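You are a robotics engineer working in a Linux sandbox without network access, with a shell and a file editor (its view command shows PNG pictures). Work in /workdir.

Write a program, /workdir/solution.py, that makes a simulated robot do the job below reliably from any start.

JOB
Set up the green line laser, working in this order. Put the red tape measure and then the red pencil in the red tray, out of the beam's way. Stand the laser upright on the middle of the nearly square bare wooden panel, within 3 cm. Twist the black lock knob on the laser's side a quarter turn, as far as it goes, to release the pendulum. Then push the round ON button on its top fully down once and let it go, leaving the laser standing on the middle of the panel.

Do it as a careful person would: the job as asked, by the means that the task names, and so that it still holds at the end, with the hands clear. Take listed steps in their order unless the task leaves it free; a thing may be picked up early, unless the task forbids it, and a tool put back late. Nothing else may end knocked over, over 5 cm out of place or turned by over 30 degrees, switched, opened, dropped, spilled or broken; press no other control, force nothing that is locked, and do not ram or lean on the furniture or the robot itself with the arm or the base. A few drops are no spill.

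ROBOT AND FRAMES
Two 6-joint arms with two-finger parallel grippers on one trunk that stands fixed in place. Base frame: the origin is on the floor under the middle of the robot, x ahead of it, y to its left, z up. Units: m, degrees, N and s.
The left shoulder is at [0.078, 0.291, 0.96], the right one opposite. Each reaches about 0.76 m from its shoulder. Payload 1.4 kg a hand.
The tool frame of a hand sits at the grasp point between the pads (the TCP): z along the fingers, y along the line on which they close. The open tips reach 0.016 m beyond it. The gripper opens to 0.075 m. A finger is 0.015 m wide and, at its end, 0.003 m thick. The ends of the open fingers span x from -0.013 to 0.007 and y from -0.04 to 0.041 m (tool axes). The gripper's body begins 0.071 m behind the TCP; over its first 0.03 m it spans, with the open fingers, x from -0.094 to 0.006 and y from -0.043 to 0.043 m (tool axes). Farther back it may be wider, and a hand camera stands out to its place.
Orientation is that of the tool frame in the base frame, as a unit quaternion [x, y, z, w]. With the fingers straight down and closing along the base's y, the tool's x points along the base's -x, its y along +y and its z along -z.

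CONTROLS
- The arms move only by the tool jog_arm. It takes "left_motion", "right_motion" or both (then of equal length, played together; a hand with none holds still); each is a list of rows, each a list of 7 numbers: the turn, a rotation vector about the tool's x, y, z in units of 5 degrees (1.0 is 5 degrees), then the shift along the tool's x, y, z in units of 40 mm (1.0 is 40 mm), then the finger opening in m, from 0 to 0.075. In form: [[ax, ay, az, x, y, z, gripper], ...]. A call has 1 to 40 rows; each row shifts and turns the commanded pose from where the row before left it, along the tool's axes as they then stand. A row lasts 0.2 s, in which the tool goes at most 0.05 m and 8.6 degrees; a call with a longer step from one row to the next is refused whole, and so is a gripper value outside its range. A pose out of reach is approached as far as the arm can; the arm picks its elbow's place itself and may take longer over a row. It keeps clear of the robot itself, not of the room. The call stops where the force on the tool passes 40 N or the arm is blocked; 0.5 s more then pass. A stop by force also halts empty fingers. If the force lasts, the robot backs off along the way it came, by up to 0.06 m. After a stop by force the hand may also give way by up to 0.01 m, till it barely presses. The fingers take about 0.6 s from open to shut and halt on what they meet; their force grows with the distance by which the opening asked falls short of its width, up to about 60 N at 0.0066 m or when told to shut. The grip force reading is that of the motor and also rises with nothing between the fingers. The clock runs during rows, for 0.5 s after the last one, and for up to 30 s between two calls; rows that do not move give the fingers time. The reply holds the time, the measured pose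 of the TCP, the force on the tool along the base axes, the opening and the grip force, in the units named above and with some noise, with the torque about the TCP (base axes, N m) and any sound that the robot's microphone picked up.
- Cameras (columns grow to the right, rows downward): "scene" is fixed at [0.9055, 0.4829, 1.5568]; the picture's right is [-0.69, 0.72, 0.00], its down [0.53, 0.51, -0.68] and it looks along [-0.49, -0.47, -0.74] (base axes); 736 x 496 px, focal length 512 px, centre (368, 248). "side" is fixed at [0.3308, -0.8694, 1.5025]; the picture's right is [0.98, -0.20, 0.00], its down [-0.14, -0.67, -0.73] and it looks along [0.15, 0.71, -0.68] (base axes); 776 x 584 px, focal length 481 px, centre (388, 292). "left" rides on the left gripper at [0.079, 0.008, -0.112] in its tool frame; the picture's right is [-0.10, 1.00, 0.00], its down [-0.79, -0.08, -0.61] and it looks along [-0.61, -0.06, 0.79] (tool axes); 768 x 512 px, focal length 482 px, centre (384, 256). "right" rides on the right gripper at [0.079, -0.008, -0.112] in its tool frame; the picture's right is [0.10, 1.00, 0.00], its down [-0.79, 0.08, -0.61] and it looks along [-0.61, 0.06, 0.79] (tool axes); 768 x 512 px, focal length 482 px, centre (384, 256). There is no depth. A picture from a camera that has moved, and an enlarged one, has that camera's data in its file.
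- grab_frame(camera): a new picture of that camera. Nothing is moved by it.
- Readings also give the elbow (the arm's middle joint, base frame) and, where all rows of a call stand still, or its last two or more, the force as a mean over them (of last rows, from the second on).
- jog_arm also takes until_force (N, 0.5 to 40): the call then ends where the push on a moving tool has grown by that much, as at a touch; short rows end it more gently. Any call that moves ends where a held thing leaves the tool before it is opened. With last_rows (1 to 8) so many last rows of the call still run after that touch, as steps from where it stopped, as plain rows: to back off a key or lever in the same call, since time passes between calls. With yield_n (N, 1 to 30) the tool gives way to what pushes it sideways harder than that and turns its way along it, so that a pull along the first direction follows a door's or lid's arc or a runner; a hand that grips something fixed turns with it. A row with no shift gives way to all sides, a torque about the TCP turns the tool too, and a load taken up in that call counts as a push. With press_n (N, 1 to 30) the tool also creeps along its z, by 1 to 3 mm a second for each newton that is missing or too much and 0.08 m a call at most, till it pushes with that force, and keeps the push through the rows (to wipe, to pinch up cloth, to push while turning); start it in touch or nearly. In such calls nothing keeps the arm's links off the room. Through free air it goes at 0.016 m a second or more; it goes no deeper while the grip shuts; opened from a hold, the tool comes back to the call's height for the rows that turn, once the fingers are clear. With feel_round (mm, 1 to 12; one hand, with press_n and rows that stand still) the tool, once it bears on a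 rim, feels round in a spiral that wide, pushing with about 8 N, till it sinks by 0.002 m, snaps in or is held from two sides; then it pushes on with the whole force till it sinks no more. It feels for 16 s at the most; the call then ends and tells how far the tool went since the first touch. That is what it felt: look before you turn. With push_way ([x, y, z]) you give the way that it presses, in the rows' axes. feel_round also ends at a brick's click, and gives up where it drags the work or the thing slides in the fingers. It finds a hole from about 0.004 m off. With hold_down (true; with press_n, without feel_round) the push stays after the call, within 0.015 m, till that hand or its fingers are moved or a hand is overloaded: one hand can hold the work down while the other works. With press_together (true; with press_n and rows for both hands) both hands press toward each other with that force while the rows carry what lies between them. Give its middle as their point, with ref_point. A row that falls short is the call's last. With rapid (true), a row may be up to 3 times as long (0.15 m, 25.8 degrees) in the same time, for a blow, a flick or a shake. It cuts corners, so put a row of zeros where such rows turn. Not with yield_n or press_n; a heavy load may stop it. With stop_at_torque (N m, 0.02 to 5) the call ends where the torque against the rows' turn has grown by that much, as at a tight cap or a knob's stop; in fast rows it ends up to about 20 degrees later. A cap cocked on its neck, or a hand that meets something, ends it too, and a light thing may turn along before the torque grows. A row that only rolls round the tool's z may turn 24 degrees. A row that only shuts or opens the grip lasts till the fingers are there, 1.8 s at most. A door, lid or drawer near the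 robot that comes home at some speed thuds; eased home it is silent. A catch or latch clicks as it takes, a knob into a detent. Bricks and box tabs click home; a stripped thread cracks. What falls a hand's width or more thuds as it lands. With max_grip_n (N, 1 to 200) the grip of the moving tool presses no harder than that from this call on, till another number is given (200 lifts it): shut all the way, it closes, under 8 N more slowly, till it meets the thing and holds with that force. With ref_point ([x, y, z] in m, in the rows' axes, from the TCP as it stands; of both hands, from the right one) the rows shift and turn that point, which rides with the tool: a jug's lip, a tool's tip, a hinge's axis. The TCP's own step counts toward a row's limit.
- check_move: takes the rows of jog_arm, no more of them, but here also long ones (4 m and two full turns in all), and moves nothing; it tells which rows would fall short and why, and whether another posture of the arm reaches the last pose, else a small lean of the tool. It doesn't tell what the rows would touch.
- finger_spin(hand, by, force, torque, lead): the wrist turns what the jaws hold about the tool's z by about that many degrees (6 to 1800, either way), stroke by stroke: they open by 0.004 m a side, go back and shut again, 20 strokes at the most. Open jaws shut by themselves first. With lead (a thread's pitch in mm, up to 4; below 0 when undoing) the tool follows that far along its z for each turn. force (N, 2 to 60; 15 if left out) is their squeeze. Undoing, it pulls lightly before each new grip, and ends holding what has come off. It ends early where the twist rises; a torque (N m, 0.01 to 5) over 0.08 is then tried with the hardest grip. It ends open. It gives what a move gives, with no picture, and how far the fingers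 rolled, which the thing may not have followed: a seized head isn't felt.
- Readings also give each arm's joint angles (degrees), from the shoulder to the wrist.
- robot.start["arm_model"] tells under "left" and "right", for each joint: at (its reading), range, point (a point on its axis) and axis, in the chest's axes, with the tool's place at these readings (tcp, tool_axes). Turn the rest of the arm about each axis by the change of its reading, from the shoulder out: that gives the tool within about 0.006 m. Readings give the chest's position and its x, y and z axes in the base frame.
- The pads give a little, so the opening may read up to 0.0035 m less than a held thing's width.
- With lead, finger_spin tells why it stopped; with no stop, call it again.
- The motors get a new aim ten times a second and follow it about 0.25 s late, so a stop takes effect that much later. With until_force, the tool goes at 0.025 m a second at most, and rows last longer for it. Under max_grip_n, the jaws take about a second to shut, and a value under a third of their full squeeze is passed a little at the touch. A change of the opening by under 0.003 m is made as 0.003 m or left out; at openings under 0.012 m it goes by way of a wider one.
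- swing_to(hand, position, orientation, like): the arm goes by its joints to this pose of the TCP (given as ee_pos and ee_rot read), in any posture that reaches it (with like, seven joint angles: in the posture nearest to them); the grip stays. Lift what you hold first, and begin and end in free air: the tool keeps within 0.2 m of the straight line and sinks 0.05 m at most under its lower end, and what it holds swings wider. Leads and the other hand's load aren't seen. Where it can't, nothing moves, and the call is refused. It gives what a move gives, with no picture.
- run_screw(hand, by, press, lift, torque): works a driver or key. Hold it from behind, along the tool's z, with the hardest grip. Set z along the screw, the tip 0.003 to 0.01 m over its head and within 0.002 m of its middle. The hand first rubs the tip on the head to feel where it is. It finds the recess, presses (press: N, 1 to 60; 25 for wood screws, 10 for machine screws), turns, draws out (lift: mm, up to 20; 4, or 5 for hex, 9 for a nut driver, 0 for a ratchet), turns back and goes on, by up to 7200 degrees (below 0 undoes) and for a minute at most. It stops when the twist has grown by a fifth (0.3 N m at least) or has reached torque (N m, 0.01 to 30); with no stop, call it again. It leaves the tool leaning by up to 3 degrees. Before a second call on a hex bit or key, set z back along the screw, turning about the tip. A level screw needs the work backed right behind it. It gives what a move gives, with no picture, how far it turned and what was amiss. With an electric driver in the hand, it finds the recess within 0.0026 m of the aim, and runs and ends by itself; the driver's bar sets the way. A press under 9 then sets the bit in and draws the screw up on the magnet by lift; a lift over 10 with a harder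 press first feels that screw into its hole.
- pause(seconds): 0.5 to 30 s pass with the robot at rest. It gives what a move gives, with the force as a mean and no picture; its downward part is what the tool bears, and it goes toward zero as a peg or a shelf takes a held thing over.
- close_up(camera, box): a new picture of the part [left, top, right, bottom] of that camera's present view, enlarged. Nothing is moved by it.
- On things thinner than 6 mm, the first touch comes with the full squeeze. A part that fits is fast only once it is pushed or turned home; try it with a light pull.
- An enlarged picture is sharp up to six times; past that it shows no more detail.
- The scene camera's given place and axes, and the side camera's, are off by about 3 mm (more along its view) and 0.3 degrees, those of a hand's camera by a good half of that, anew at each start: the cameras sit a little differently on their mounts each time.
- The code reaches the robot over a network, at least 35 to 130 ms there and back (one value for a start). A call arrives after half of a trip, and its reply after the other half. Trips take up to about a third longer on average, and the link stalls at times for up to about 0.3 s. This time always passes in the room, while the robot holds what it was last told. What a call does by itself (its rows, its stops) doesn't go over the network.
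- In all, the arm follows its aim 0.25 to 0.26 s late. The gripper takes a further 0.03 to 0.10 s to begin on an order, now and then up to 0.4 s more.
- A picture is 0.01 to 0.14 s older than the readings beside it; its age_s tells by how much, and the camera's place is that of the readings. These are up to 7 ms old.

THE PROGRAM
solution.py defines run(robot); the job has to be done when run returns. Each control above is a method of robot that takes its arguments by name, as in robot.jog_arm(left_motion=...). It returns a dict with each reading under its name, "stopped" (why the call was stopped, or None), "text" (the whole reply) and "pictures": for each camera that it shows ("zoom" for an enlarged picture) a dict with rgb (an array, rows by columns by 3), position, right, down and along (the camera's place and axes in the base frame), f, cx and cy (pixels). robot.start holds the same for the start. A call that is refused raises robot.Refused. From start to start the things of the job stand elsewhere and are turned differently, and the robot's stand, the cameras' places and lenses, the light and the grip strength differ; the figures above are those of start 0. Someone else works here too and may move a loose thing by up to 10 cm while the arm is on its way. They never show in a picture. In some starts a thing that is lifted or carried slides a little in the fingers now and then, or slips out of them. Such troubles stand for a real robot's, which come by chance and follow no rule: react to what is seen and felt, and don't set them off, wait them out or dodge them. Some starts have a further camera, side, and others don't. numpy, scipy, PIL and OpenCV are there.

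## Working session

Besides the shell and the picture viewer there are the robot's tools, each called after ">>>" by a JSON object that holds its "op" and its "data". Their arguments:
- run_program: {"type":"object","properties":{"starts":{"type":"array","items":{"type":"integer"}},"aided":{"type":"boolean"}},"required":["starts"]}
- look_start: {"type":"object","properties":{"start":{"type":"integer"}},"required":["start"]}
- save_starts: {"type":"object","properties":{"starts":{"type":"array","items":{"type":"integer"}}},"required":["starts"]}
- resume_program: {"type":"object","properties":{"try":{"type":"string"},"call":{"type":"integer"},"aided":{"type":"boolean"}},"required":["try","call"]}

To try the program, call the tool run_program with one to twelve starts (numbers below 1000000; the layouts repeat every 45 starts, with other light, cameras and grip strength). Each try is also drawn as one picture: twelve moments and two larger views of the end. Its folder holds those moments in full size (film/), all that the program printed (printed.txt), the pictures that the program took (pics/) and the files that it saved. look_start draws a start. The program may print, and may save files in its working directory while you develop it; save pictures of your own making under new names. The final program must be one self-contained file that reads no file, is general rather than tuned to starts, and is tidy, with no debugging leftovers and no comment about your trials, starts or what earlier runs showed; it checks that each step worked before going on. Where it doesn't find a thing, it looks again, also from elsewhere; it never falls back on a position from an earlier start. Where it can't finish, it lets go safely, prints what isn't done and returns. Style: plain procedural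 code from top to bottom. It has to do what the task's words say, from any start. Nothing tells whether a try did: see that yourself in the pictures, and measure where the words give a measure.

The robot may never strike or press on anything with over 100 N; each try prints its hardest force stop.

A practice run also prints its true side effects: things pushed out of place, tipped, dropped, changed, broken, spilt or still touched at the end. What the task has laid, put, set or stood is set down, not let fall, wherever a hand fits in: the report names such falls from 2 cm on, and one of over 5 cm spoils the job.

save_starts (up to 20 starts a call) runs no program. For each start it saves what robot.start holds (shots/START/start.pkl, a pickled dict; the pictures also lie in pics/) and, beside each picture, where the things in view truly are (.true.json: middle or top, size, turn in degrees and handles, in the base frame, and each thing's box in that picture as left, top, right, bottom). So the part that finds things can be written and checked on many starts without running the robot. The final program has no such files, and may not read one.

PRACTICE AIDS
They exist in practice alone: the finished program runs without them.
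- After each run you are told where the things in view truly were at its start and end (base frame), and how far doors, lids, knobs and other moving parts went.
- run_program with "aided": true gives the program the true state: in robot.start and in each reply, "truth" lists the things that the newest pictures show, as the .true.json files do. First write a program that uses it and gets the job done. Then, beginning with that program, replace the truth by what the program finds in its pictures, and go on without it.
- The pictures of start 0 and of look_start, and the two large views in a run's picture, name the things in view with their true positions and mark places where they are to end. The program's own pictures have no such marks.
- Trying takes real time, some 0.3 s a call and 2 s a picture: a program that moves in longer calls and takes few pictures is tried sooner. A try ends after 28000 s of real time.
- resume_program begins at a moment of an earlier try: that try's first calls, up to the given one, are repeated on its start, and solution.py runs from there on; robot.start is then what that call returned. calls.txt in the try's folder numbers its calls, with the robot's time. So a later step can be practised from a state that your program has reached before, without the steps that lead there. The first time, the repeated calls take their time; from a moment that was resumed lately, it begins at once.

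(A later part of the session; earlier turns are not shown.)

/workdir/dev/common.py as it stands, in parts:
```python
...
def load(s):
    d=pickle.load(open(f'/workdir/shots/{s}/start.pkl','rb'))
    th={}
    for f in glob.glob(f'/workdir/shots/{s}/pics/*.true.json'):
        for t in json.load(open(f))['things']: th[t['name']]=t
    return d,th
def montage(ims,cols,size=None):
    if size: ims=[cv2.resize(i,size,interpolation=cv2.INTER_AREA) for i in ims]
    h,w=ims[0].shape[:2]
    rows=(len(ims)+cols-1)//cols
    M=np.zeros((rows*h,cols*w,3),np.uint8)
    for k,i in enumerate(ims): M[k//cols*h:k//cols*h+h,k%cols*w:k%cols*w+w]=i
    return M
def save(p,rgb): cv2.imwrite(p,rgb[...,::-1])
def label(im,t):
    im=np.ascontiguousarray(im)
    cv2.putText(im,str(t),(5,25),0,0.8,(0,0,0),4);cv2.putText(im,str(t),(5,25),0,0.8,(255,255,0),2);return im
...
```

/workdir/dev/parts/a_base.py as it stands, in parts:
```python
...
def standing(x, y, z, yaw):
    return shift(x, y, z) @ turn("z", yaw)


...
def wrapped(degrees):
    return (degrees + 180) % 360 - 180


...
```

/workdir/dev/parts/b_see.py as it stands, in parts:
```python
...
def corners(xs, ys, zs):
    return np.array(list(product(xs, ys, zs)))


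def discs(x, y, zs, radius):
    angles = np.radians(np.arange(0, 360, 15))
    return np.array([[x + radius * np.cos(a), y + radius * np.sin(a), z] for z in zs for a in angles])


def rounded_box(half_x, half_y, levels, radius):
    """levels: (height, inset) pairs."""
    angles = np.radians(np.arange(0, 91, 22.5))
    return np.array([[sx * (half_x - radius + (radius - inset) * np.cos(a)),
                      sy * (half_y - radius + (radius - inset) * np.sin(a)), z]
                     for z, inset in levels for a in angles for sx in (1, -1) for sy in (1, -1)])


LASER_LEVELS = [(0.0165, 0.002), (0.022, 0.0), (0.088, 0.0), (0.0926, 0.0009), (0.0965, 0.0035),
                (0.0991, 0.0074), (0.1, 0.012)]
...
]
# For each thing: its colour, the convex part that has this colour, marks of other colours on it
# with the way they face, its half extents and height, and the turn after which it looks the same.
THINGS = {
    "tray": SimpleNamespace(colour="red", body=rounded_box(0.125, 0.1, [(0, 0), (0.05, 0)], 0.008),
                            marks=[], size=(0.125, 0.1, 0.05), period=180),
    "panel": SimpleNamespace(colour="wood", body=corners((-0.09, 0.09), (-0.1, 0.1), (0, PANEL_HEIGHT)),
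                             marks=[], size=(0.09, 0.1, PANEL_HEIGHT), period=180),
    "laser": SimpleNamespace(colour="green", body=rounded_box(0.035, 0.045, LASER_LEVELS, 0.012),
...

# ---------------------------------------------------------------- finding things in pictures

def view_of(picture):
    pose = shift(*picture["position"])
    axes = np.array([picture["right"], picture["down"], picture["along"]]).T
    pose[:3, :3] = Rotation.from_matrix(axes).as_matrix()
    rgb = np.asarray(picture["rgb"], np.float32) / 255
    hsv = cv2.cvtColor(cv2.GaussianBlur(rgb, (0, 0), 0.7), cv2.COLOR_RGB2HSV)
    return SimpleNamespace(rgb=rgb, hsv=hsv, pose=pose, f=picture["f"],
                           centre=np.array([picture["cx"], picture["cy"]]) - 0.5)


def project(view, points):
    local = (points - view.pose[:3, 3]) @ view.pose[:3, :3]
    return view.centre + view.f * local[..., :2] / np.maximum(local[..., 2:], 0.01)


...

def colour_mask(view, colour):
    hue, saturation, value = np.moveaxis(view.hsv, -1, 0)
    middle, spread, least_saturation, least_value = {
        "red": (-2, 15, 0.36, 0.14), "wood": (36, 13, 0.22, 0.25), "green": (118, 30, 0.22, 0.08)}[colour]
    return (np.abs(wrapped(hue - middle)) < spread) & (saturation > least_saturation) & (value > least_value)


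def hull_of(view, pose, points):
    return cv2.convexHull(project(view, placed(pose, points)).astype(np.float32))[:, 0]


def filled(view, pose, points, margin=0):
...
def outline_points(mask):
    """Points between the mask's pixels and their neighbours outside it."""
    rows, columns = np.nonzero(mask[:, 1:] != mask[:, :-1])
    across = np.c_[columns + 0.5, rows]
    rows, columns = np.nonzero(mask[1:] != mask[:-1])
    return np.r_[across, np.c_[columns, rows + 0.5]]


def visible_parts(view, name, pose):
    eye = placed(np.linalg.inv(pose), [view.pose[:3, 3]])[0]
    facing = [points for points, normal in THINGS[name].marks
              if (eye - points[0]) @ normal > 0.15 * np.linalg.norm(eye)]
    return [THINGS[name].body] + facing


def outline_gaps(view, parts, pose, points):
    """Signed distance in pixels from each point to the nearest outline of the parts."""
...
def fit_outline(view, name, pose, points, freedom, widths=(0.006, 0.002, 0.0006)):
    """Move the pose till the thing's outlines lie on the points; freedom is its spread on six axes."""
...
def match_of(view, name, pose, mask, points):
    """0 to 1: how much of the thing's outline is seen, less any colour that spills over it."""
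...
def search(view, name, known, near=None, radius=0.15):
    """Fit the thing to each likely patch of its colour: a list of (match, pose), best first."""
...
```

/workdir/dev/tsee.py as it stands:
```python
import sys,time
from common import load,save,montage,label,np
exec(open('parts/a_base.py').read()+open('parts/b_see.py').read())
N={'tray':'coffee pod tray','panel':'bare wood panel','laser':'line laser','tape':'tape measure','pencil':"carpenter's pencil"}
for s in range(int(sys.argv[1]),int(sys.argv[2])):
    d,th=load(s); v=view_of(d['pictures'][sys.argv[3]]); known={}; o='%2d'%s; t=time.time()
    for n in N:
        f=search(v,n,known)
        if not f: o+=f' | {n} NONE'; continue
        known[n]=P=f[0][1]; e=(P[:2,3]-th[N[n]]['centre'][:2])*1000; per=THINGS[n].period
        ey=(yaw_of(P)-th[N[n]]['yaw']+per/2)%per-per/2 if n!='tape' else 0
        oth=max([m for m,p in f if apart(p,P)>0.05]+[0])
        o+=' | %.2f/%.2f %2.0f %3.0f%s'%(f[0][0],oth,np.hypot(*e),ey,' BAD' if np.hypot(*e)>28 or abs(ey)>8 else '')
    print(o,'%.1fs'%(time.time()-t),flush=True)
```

View /workdir/dev/z.png

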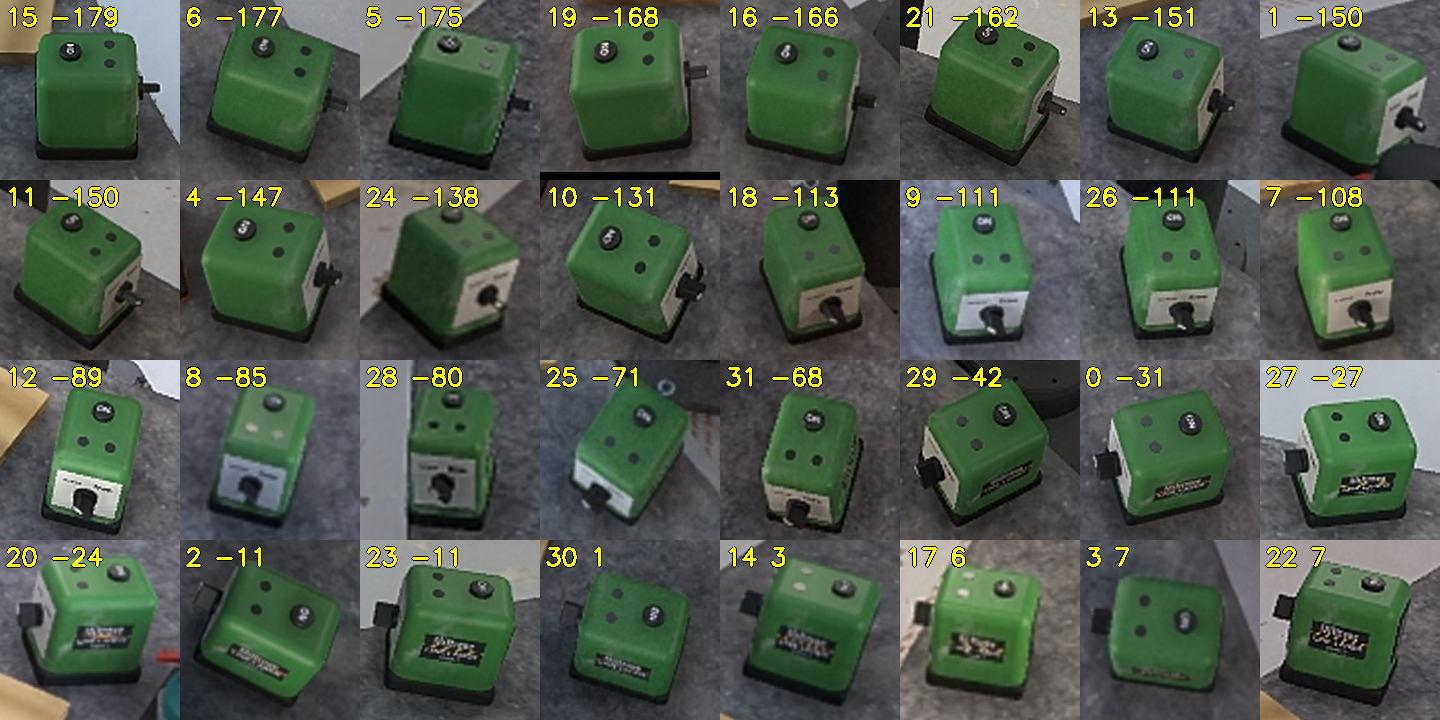

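```bash
cd /workdir/dev; export OMP_NUM_THREADS=1; cat > t2.py <<'E'
from common import *
exec(open('parts/a_base.py').read()+open('parts/b_see.py').read())
ims=[]
for s in (15,16,21,10,9,12,29,0,27,23,22,2):
    d,th=load(s); p=d['pictures']['scene']; t=th['line laser']; v=view_of(p)
    P=standing(*t['centre'][:2],0.72,t['yaw'])
    c=project(v,np.array(t['centre'])); r=0.085*p['f']/np.linalg.norm(np.array(t['centre'])-p['position'])
    m=colour_mask(v,'green'); box=np.zeros_like(m); box[max(0,int(c[1]-r)):int(c[1]+r),max(0,int(c[0]-r)):int(c[0]+r)]=1
    pts=outline_points(m&box)
    P=fit_outline(v,'laser',P,pts,(0.02,0.02,0.002,0,0,3),(0.015,0.006,0.002,0.0006))
    k=r/180
    M=np.array([[k,0,c[0]-r],[0,k,c[1]-r]])
    im=cv2.warpAffine(p['rgb'],M,(360,360),flags=cv2.INTER_CUBIC|cv2.WARP_INVERSE_MAP)
    for part in visible_parts(v,'laser',P):
        cv2.polylines(im,[((hull_of(v,P,part)-(c-r))/k).round().astype(np.int32)],True,(255,255,0),1)
    for q in pts: cv2.circle(im,tuple(((q-(c-r))/k).round().astype(int).tolist()),1,(255,0,255),-1)
    ims.append(label(im,'%d %.2f'%(s,match_of(v,'laser',P,m&box,pts))))
save('z.png',montage(ims,4))
E
python t2.py
```

```text
(no output)
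```

View /workdir/dev/z.png

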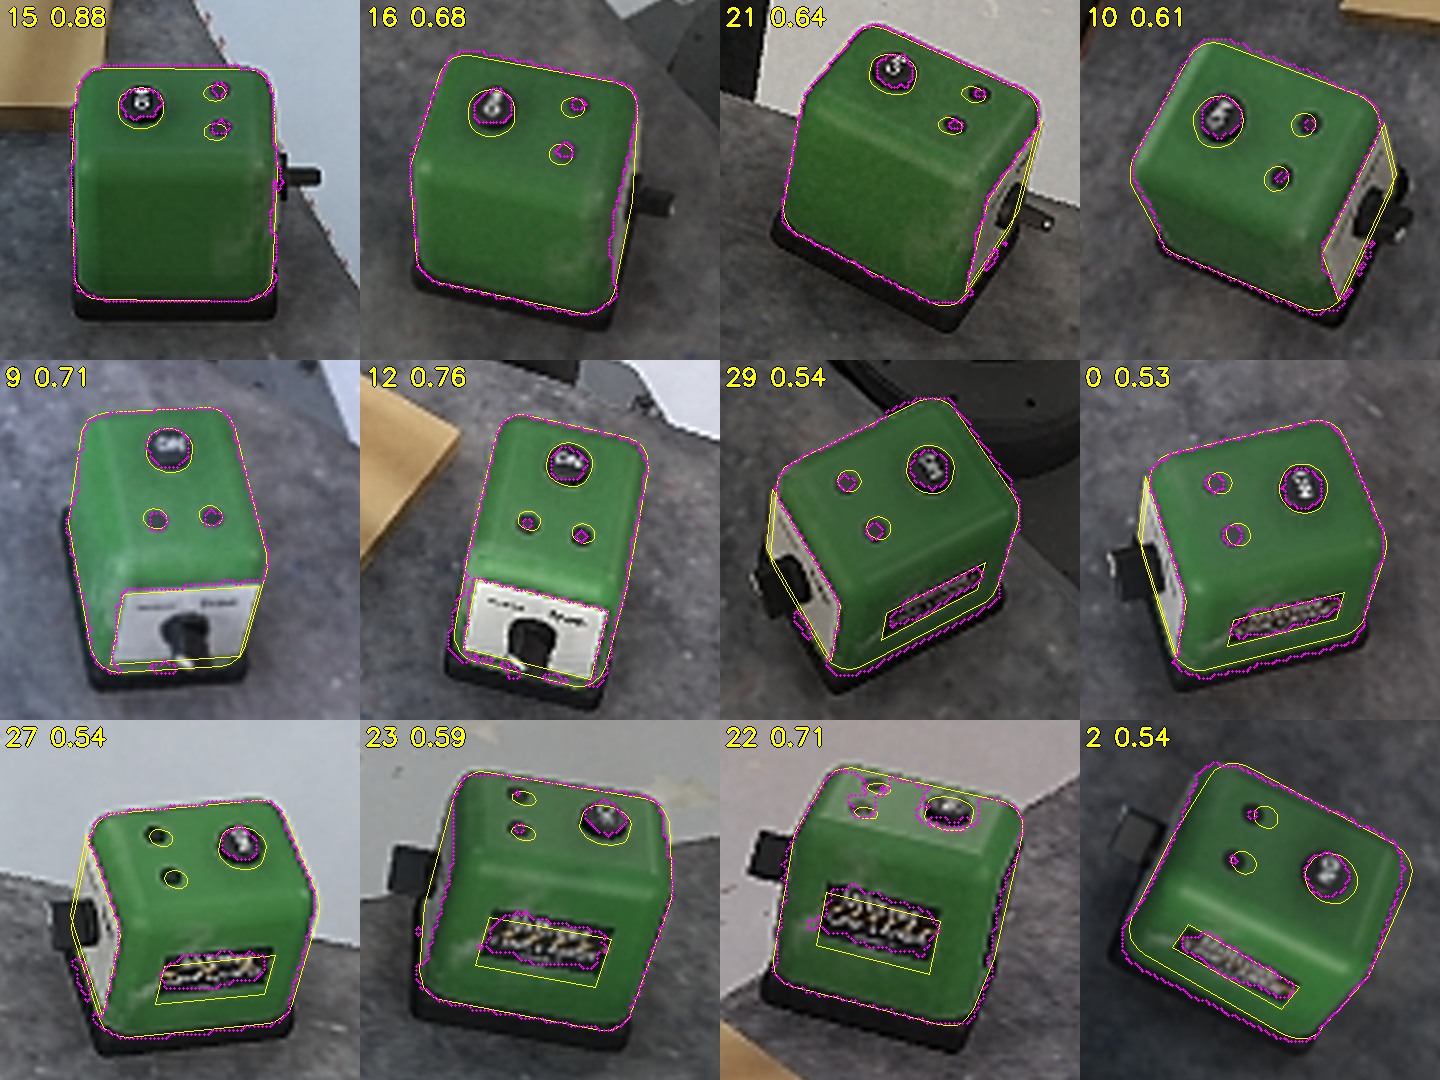

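```bash
cd /workdir/dev; export OMP_NUM_THREADS=1; python - <<'E'
s=open('parts/b_see.py').read()
a=s.index('def colour_mask'); b=s.index('def hull_of')
s=s[:a]+'''def colour_mask(view, colour):
    """Pixels of this colour, cut where it has faded to half, whether into dark or into light."""
    hue, saturation, value = np.moveaxis(view.hsv, -1, 0)
    middle, spread, least_saturation, least_value, mix = COLOURS[colour]
    sure = (np.abs(wrapped(hue - middle)) < spread) & (saturation > least_saturation) & (value > least_value)
    strength = view.smooth @ np.float32(mix)
    nearby = cv2.dilate(strength * sure, np.ones((5, 5)))
    return (nearby > 0) & (strength > nearby / 2)


'''+s[b:]
s=s.replace('''    hsv = cv2.cvtColor(cv2.GaussianBlur(rgb, (0, 0), 0.7), cv2.COLOR_RGB2HSV)
    return SimpleNamespace(rgb=rgb, hsv=hsv, pose=pose, f=picture["f"],
                           centre=np.array([picture["cx"], picture["cy"]]) - 0.5)''','''    smooth = cv2.GaussianBlur(rgb, (0, 0), 0.7)
    return SimpleNamespace(rgb=rgb, smooth=smooth, hsv=cv2.cvtColor(smooth, cv2.COLOR_RGB2HSV), pose=pose,
                           f=picture["f"], centre=np.array([picture["cx"], picture["cy"]]) - 0.5)''')
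s=s.replace('''

# ---------------------------------------------------------------- finding things in pictures
''','''# Hue, its spread, least saturation, least value, and the mix of r, g and b that measures the colour.
COLOURS = {"red": (-2, 15, 0.36, 0.14, (1, -0.5, -0.5)), "wood": (36, 13, 0.22, 0.25, (0.7, 0.3, -1)),
           "green": (118, 30, 0.22, 0.08, (-0.6, 1, -0.4))}


# ---------------------------------------------------------------- finding things in pictures
''')
open('parts/b_see.py','w').write(s)
E
cat > t3.py <<'E'
from common import *
exec(open('parts/a_base.py').read()+open('parts/b_see.py').read())
D=[]
def add(p,t):
    v=view_of(p); P=standing(*t['centre'][:2],0.72,t['yaw'])
    c=project(v,np.array(t['centre'])); r=0.095*p['f']/np.linalg.norm(np.array(t['centre'])-p['position'])
    m=colour_mask(v,'green'); box=np.zeros_like(m); box[max(0,int(c[1]-r)):int(c[1]+r),max(0,int(c[0]-r)):int(c[0]+r)]=1
    pts=outline_points(m&box)
    if len(pts)<150: return
    P=fit_outline(v,'laser',P,pts,(0.02,0.02,0.002,0,0,3),(0.015,0.006,0.002,0.0006))
    v.rgb=v.hsv=v.smooth=None
    D.append([v,P,pts[::len(pts)//300+1]])
for s in range(0,45):
    d,th=load(s); add(d['pictures']['scene'],th['line laser'])
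    if s%2==0: add(d['pictures']['side'],th['line laser'])
names='hx hy r z0 by br dx dy dr lw lz0 lz1 ww wz0 wz1 sy0 sy1 sz0 sz1'.split()
x0=np.array([35,45,12,16.5,15,9.9,12,-19,5,29,29,87,18,43,87,-25,25,47,72.])
def setm(x):
    g=dict(zip(names,x/1000));g=SimpleNamespace(**g)
    a=np.radians([0,22.5,45,67.5,90])
    L=[(g.z0,0.002),(0.022,0)]+[(0.1-g.r+g.r*np.sin(t),g.r*(1-np.cos(t))*0.999) for t in a]
    THINGS['laser'].body=rounded_box(g.hx,g.hy,L,g.r)
    THINGS['laser'].marks=[(discs(0,g.by,(0.1,0.1055),g.br),(0,0,1)),(discs(g.dx,g.dy,(0.1005,),g.dr),(0,0,1)),(discs(-g.dx,g.dy,(0.1005,),g.dr),(0,0,1)),
     (corners((-g.lw,g.lw),(-g.hy-0.0005,),(g.lz0,g.lz1)),(0,-1,0)),(corners((-g.ww,g.ww),(g.hy,g.hy+0.001),(g.wz0,g.wz1)),(0,1,0)),(corners((g.hx,),(g.sy0,g.sy1),(g.sz0,g.sz1)),(1,0,0))]
def res(x):
    setm(x);o=[]
    for v,P,pts in D:
        g=outline_gaps(v,visible_parts(v,'laser',P),P,pts); o.append(g/np.sqrt(1+g*g))
    return np.r_[np.concatenate(o),(x-x0)*0.3]
x=x0.copy()
for it in range(5):
    x=least_squares(res,x,diff_step=2e-3,max_nfev=4).x; setm(x)
    for d in D: d[1]=fit_outline(d[0],'laser',d[1],d[2],(0.02,0.02,0.001,0,0,3),(0.002,0.0006))
    print(it,(res(x)**2).mean(),' '.join('%s=%.1f'%a for a in zip(names,x)),flush=True)
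E
time python t3.py
```

```text
0 0.12302259998209734 hx=35.2 hy=44.9 r=12.5 z0=16.1 by=15.0 br=9.1 dx=12.0 dy=-19.9 dr=4.3 lw=28.8 lz0=30.2 lz1=88.6 ww=18.0 wz0=43.0 wz1=87.0 sy0=-24.9 sy1=24.4 sz0=46.3 sz1=73.5
1 0.12067362781967354 hx=35.3 hy=45.0 r=12.8 z0=16.0 by=14.9 br=9.1 dx=12.0 dy=-20.0 dr=4.3 lw=28.9 lz0=30.4 lz1=88.8 ww=18.0 wz0=43.0 wz1=87.0 sy0=-24.9 sy1=24.3 sz0=46.6 sz1=73.8
2 0.11999112976619303 hx=35.3 hy=45.0 r=13.0 z0=15.9 by=14.9 br=9.1 dx=12.0 dy=-20.0 dr=4.3 lw=28.9 lz0=30.4 lz1=88.9 ww=18.0 wz0=43.0 wz1=87.0 sy0=-24.9 sy1=24.2 sz0=46.7 sz1=73.8
3 0.119658902923442 hx=35.3 hy=45.0 r=13.0 z0=15.9 by=14.9 br=9.1 dx=12.0 dy=-20.0 dr=4.3 lw=28.9 lz0=30.4 lz1=88.9 ww=18.0 wz0=43.0 wz1=87.0 sy0=-24.9 sy1=24.2 sz0=46.7 sz1=73.8
4 0.11938487060660966 hx=35.3 hy=45.0 r=13.0 z0=15.9 by=14.9 br=9.1 dx=12.0 dy=-20.0 dr=4.3 lw=28.9 lz0=30.4 lz1=88.9 ww=18.0 wz0=43.0 wz1=87.0 sy0=-24.9 sy1=24.2 sz0=46.7 sz1=73.8
real	0m15.428s
user	0m14.399s
sys	0m0.609s
```

```bash
cd /workdir/dev; export OMP_NUM_THREADS=1; python - <<'E'
s=open('parts/b_see.py').read()
a=s.index('LASER_LEVELS = '); b=s.index('# For each thing')
s=s[:a]+'''LASER_LEVELS = [(0.016, 0.002), (0.022, 0.0), (0.088, 0.0), (0.0926, 0.0009), (0.0965, 0.0035),
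                (0.0991, 0.0074), (0.1, 0.0119)]
LASER_MARKS = [
    (discs(0, 0.015, (0.1, 0.1055), 0.0092), (0, 0, 1)),
    (discs(0.012, -0.02, (0.1005,), 0.0043), (0, 0, 1)),
    (discs(-0.012, -0.02, (0.1005,), 0.0043), (0, 0, 1)),
    (corners((-0.029, 0.029), (-0.0455,), (0.03, 0.0885)), (0, -1, 0)),
    (corners((-0.018, 0.018), (0.045, 0.046), (0.043, 0.087)), (0, 1, 0)),
    (corners((0.035,), (-0.0246, 0.0246), (0.0465, 0.074)), (1, 0, 0)),
]
'''+s[b:]
open('parts/b_see.py','w').write(s)
E
(python tsee.py 0 30 scene > o1.txt &  python tsee.py 30 60 scene > o2.txt; wait); cat o1.txt o2.txt | cut -d'|' -f1,4,5,6 | awk 'NR%3==0 || /BAD|NONE/'; cat o1.txt o2.txt | cut -d'|' -f1,2,3 | grep -c "BAD\|NONE"
```

```text
 2 | 0.88/0.00  4   0 | 1.00/0.02  8   0 | 1.00/0.03 10   0 1.0s
 5 | 0.93/0.00  8   2 | 1.00/0.04  6   0 | 0.96/0.03 15  -0 1.1s
 8 | 0.66/0.00  7  -0 | 1.00/0.02  7   0 | 0.99/0.03 14  -1 1.2s
11 | 0.80/0.00  9  -0 | 1.00/0.45 12   0 | 0.99/0.11 15   0 1.3s
14 | 0.95/0.00  3  -0 | 1.00/0.11  7   0 | 0.99/0.18  4  -0 1.3s
17 | 0.94/0.00  5   1 | 1.00/0.03  2   0 | 0.98/0.03  5   0 1.2s
20 | 0.78/0.00 13   1 | 1.00/0.27  5   0 | 0.98/0.19 16   0 1.4s
23 | 0.86/0.00  2  -0 | 1.00/0.02  6   0 | 0.98/0.03  8  -0 1.2s
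26 | 0.81/0.00  2   0 | 0.99/0.34  4   0 | 0.98/0.24  6   0 1.5s
29 | 0.79/0.00  5   0 | 1.00/0.37  9   0 | 0.97/0.13 15   0 1.4s
32 | 0.95/0.00  7   0 | 1.00/0.34  3   0 | 0.99/0.16  8   0 1.2s
35 | 0.74/0.00  1  -0 | 1.00/0.23  4   0 | 0.97/0.14  9   0 1.3s
38 | 0.84/0.00  5  -0 | 1.00/0.32  4   0 | 0.94/0.09 11   1 1.2s
41 | 0.74/0.00  5  -0 | 1.00/0.51  5   0 | 0.98/0.16  6  -0 1.4s
44 | 0.85/0.00 16  -1 | 1.00/0.03 16   0 | 0.97/0.04 19  -1 1.2s
47 | 0.90/0.00  3  -0 | 0.98/0.02  5   0 | 0.98/0.05  7  -0 1.3s
50 | 0.93/0.00 15   0 | 1.00/0.03  9   0 | 0.96/0.03 17   0 1.2s
53 | 0.90/0.00  5  -1 | 1.00/0.37  7   0 | 0.98/0.10 20   0 1.7s
56 | 0.81/0.00  3  -0 | 0.98/0.52  4   0 | 1.00/0.21  9  -1 1.8s
59 | 0.78/0.00  3   1 | 0.99/0.35  4   0 | 0.97/0.20  2  -0 1.5s
0
```

```bash
cd /workdir/dev; export OMP_NUM_THREADS=1; cat > st.py <<'E'
import re,sys,numpy as np
rows=[l for f in('o1.txt','o2.txt') for l in open(f)]
for k,n in enumerate('tray panel laser tape pencil'.split()):
    a=[(float(m[1]),float(m[2]),l[:2],'BAD' in l.split('|')[k+1]) for l in rows for m in [re.search(r'([\d.]+)/([\d.]+)',l.split('|')[k+1])] if m]
    g=sorted(x for x in a if not x[3])
    print(n,len(a),'lowest good',[(x[0],x[2]) for x in g[:4]],'highest false',sorted([(x[1],x[2]) for x in a])[-3:],'bad',[(x[0],x[2]) for x in a if x[3]])
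E
python st.py; (python tsee.py 0 23 side > o1.txt &  python tsee.py 23 45 side > o2.txt; wait); python st.py
```

```text
tray 60 lowest good [(0.52, '30'), (0.53, '27'), (0.57, ' 9'), (0.59, '22')] highest false [(0.0, '57'), (0.0, '58'), (0.0, '59')] bad []
panel 60 lowest good [(0.48, ' 1'), (0.5, ' 9'), (0.52, '50'), (0.61, ' 5')] highest false [(0.27, '59'), (0.3, '17'), (0.43, '19')] bad []
laser 60 lowest good [(0.66, ' 8'), (0.68, ' 1'), (0.72, '36'), (0.73, '18')] highest false [(0.0, '57'), (0.0, '58'), (0.0, '59')] bad []
tape 60 lowest good [(0.88, '15'), (0.98, '47'), (0.98, ' 9'), (0.98, '56')] highest false [(0.55, '33'), (0.56, ' 7'), (0.58, '51')] bad []
pencil 60 lowest good [(0.7, '43'), (0.87, '48'), (0.88, '40'), (0.9, '39')] highest false [(0.25, '16'), (0.27, '15'), (0.75, '27')] bad []
tray 45 lowest good [(0.52, '33'), (0.6, '22'), (0.64, '25'), (0.67, '19')] highest false [(0.0, '42'), (0.0, '43'), (0.0, '44')] bad []
panel 45 lowest good [(0.65, ' 0'), (0.67, '17'), (0.67, '30'), (0.68, '12')] highest false [(0.06, '24'), (0.1, ' 5'), (0.21, '14')] bad []
laser 45 lowest good [(0.68, ' 0'), (0.71, '26'), (0.71, '33'), (0.73, ' 6')] highest false [(0.0, '42'), (0.0, '43'), (0.0, '44')] bad []
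tape 45 lowest good [(0.99, '33'), (0.99, '10'), (0.99, '36'), (0.99, '39')] highest false [(0.62, '24'), (0.62, '43'), (0.66, ' 5')] bad []
pencil 45 lowest good [(0.54, '43'), (0.61, '27'), (0.81, '12'), (0.82, '13')] highest false [(0.25, '15'), (0.33, '20'), (0.34, ' 0')] bad [(0.52, '17')]
```

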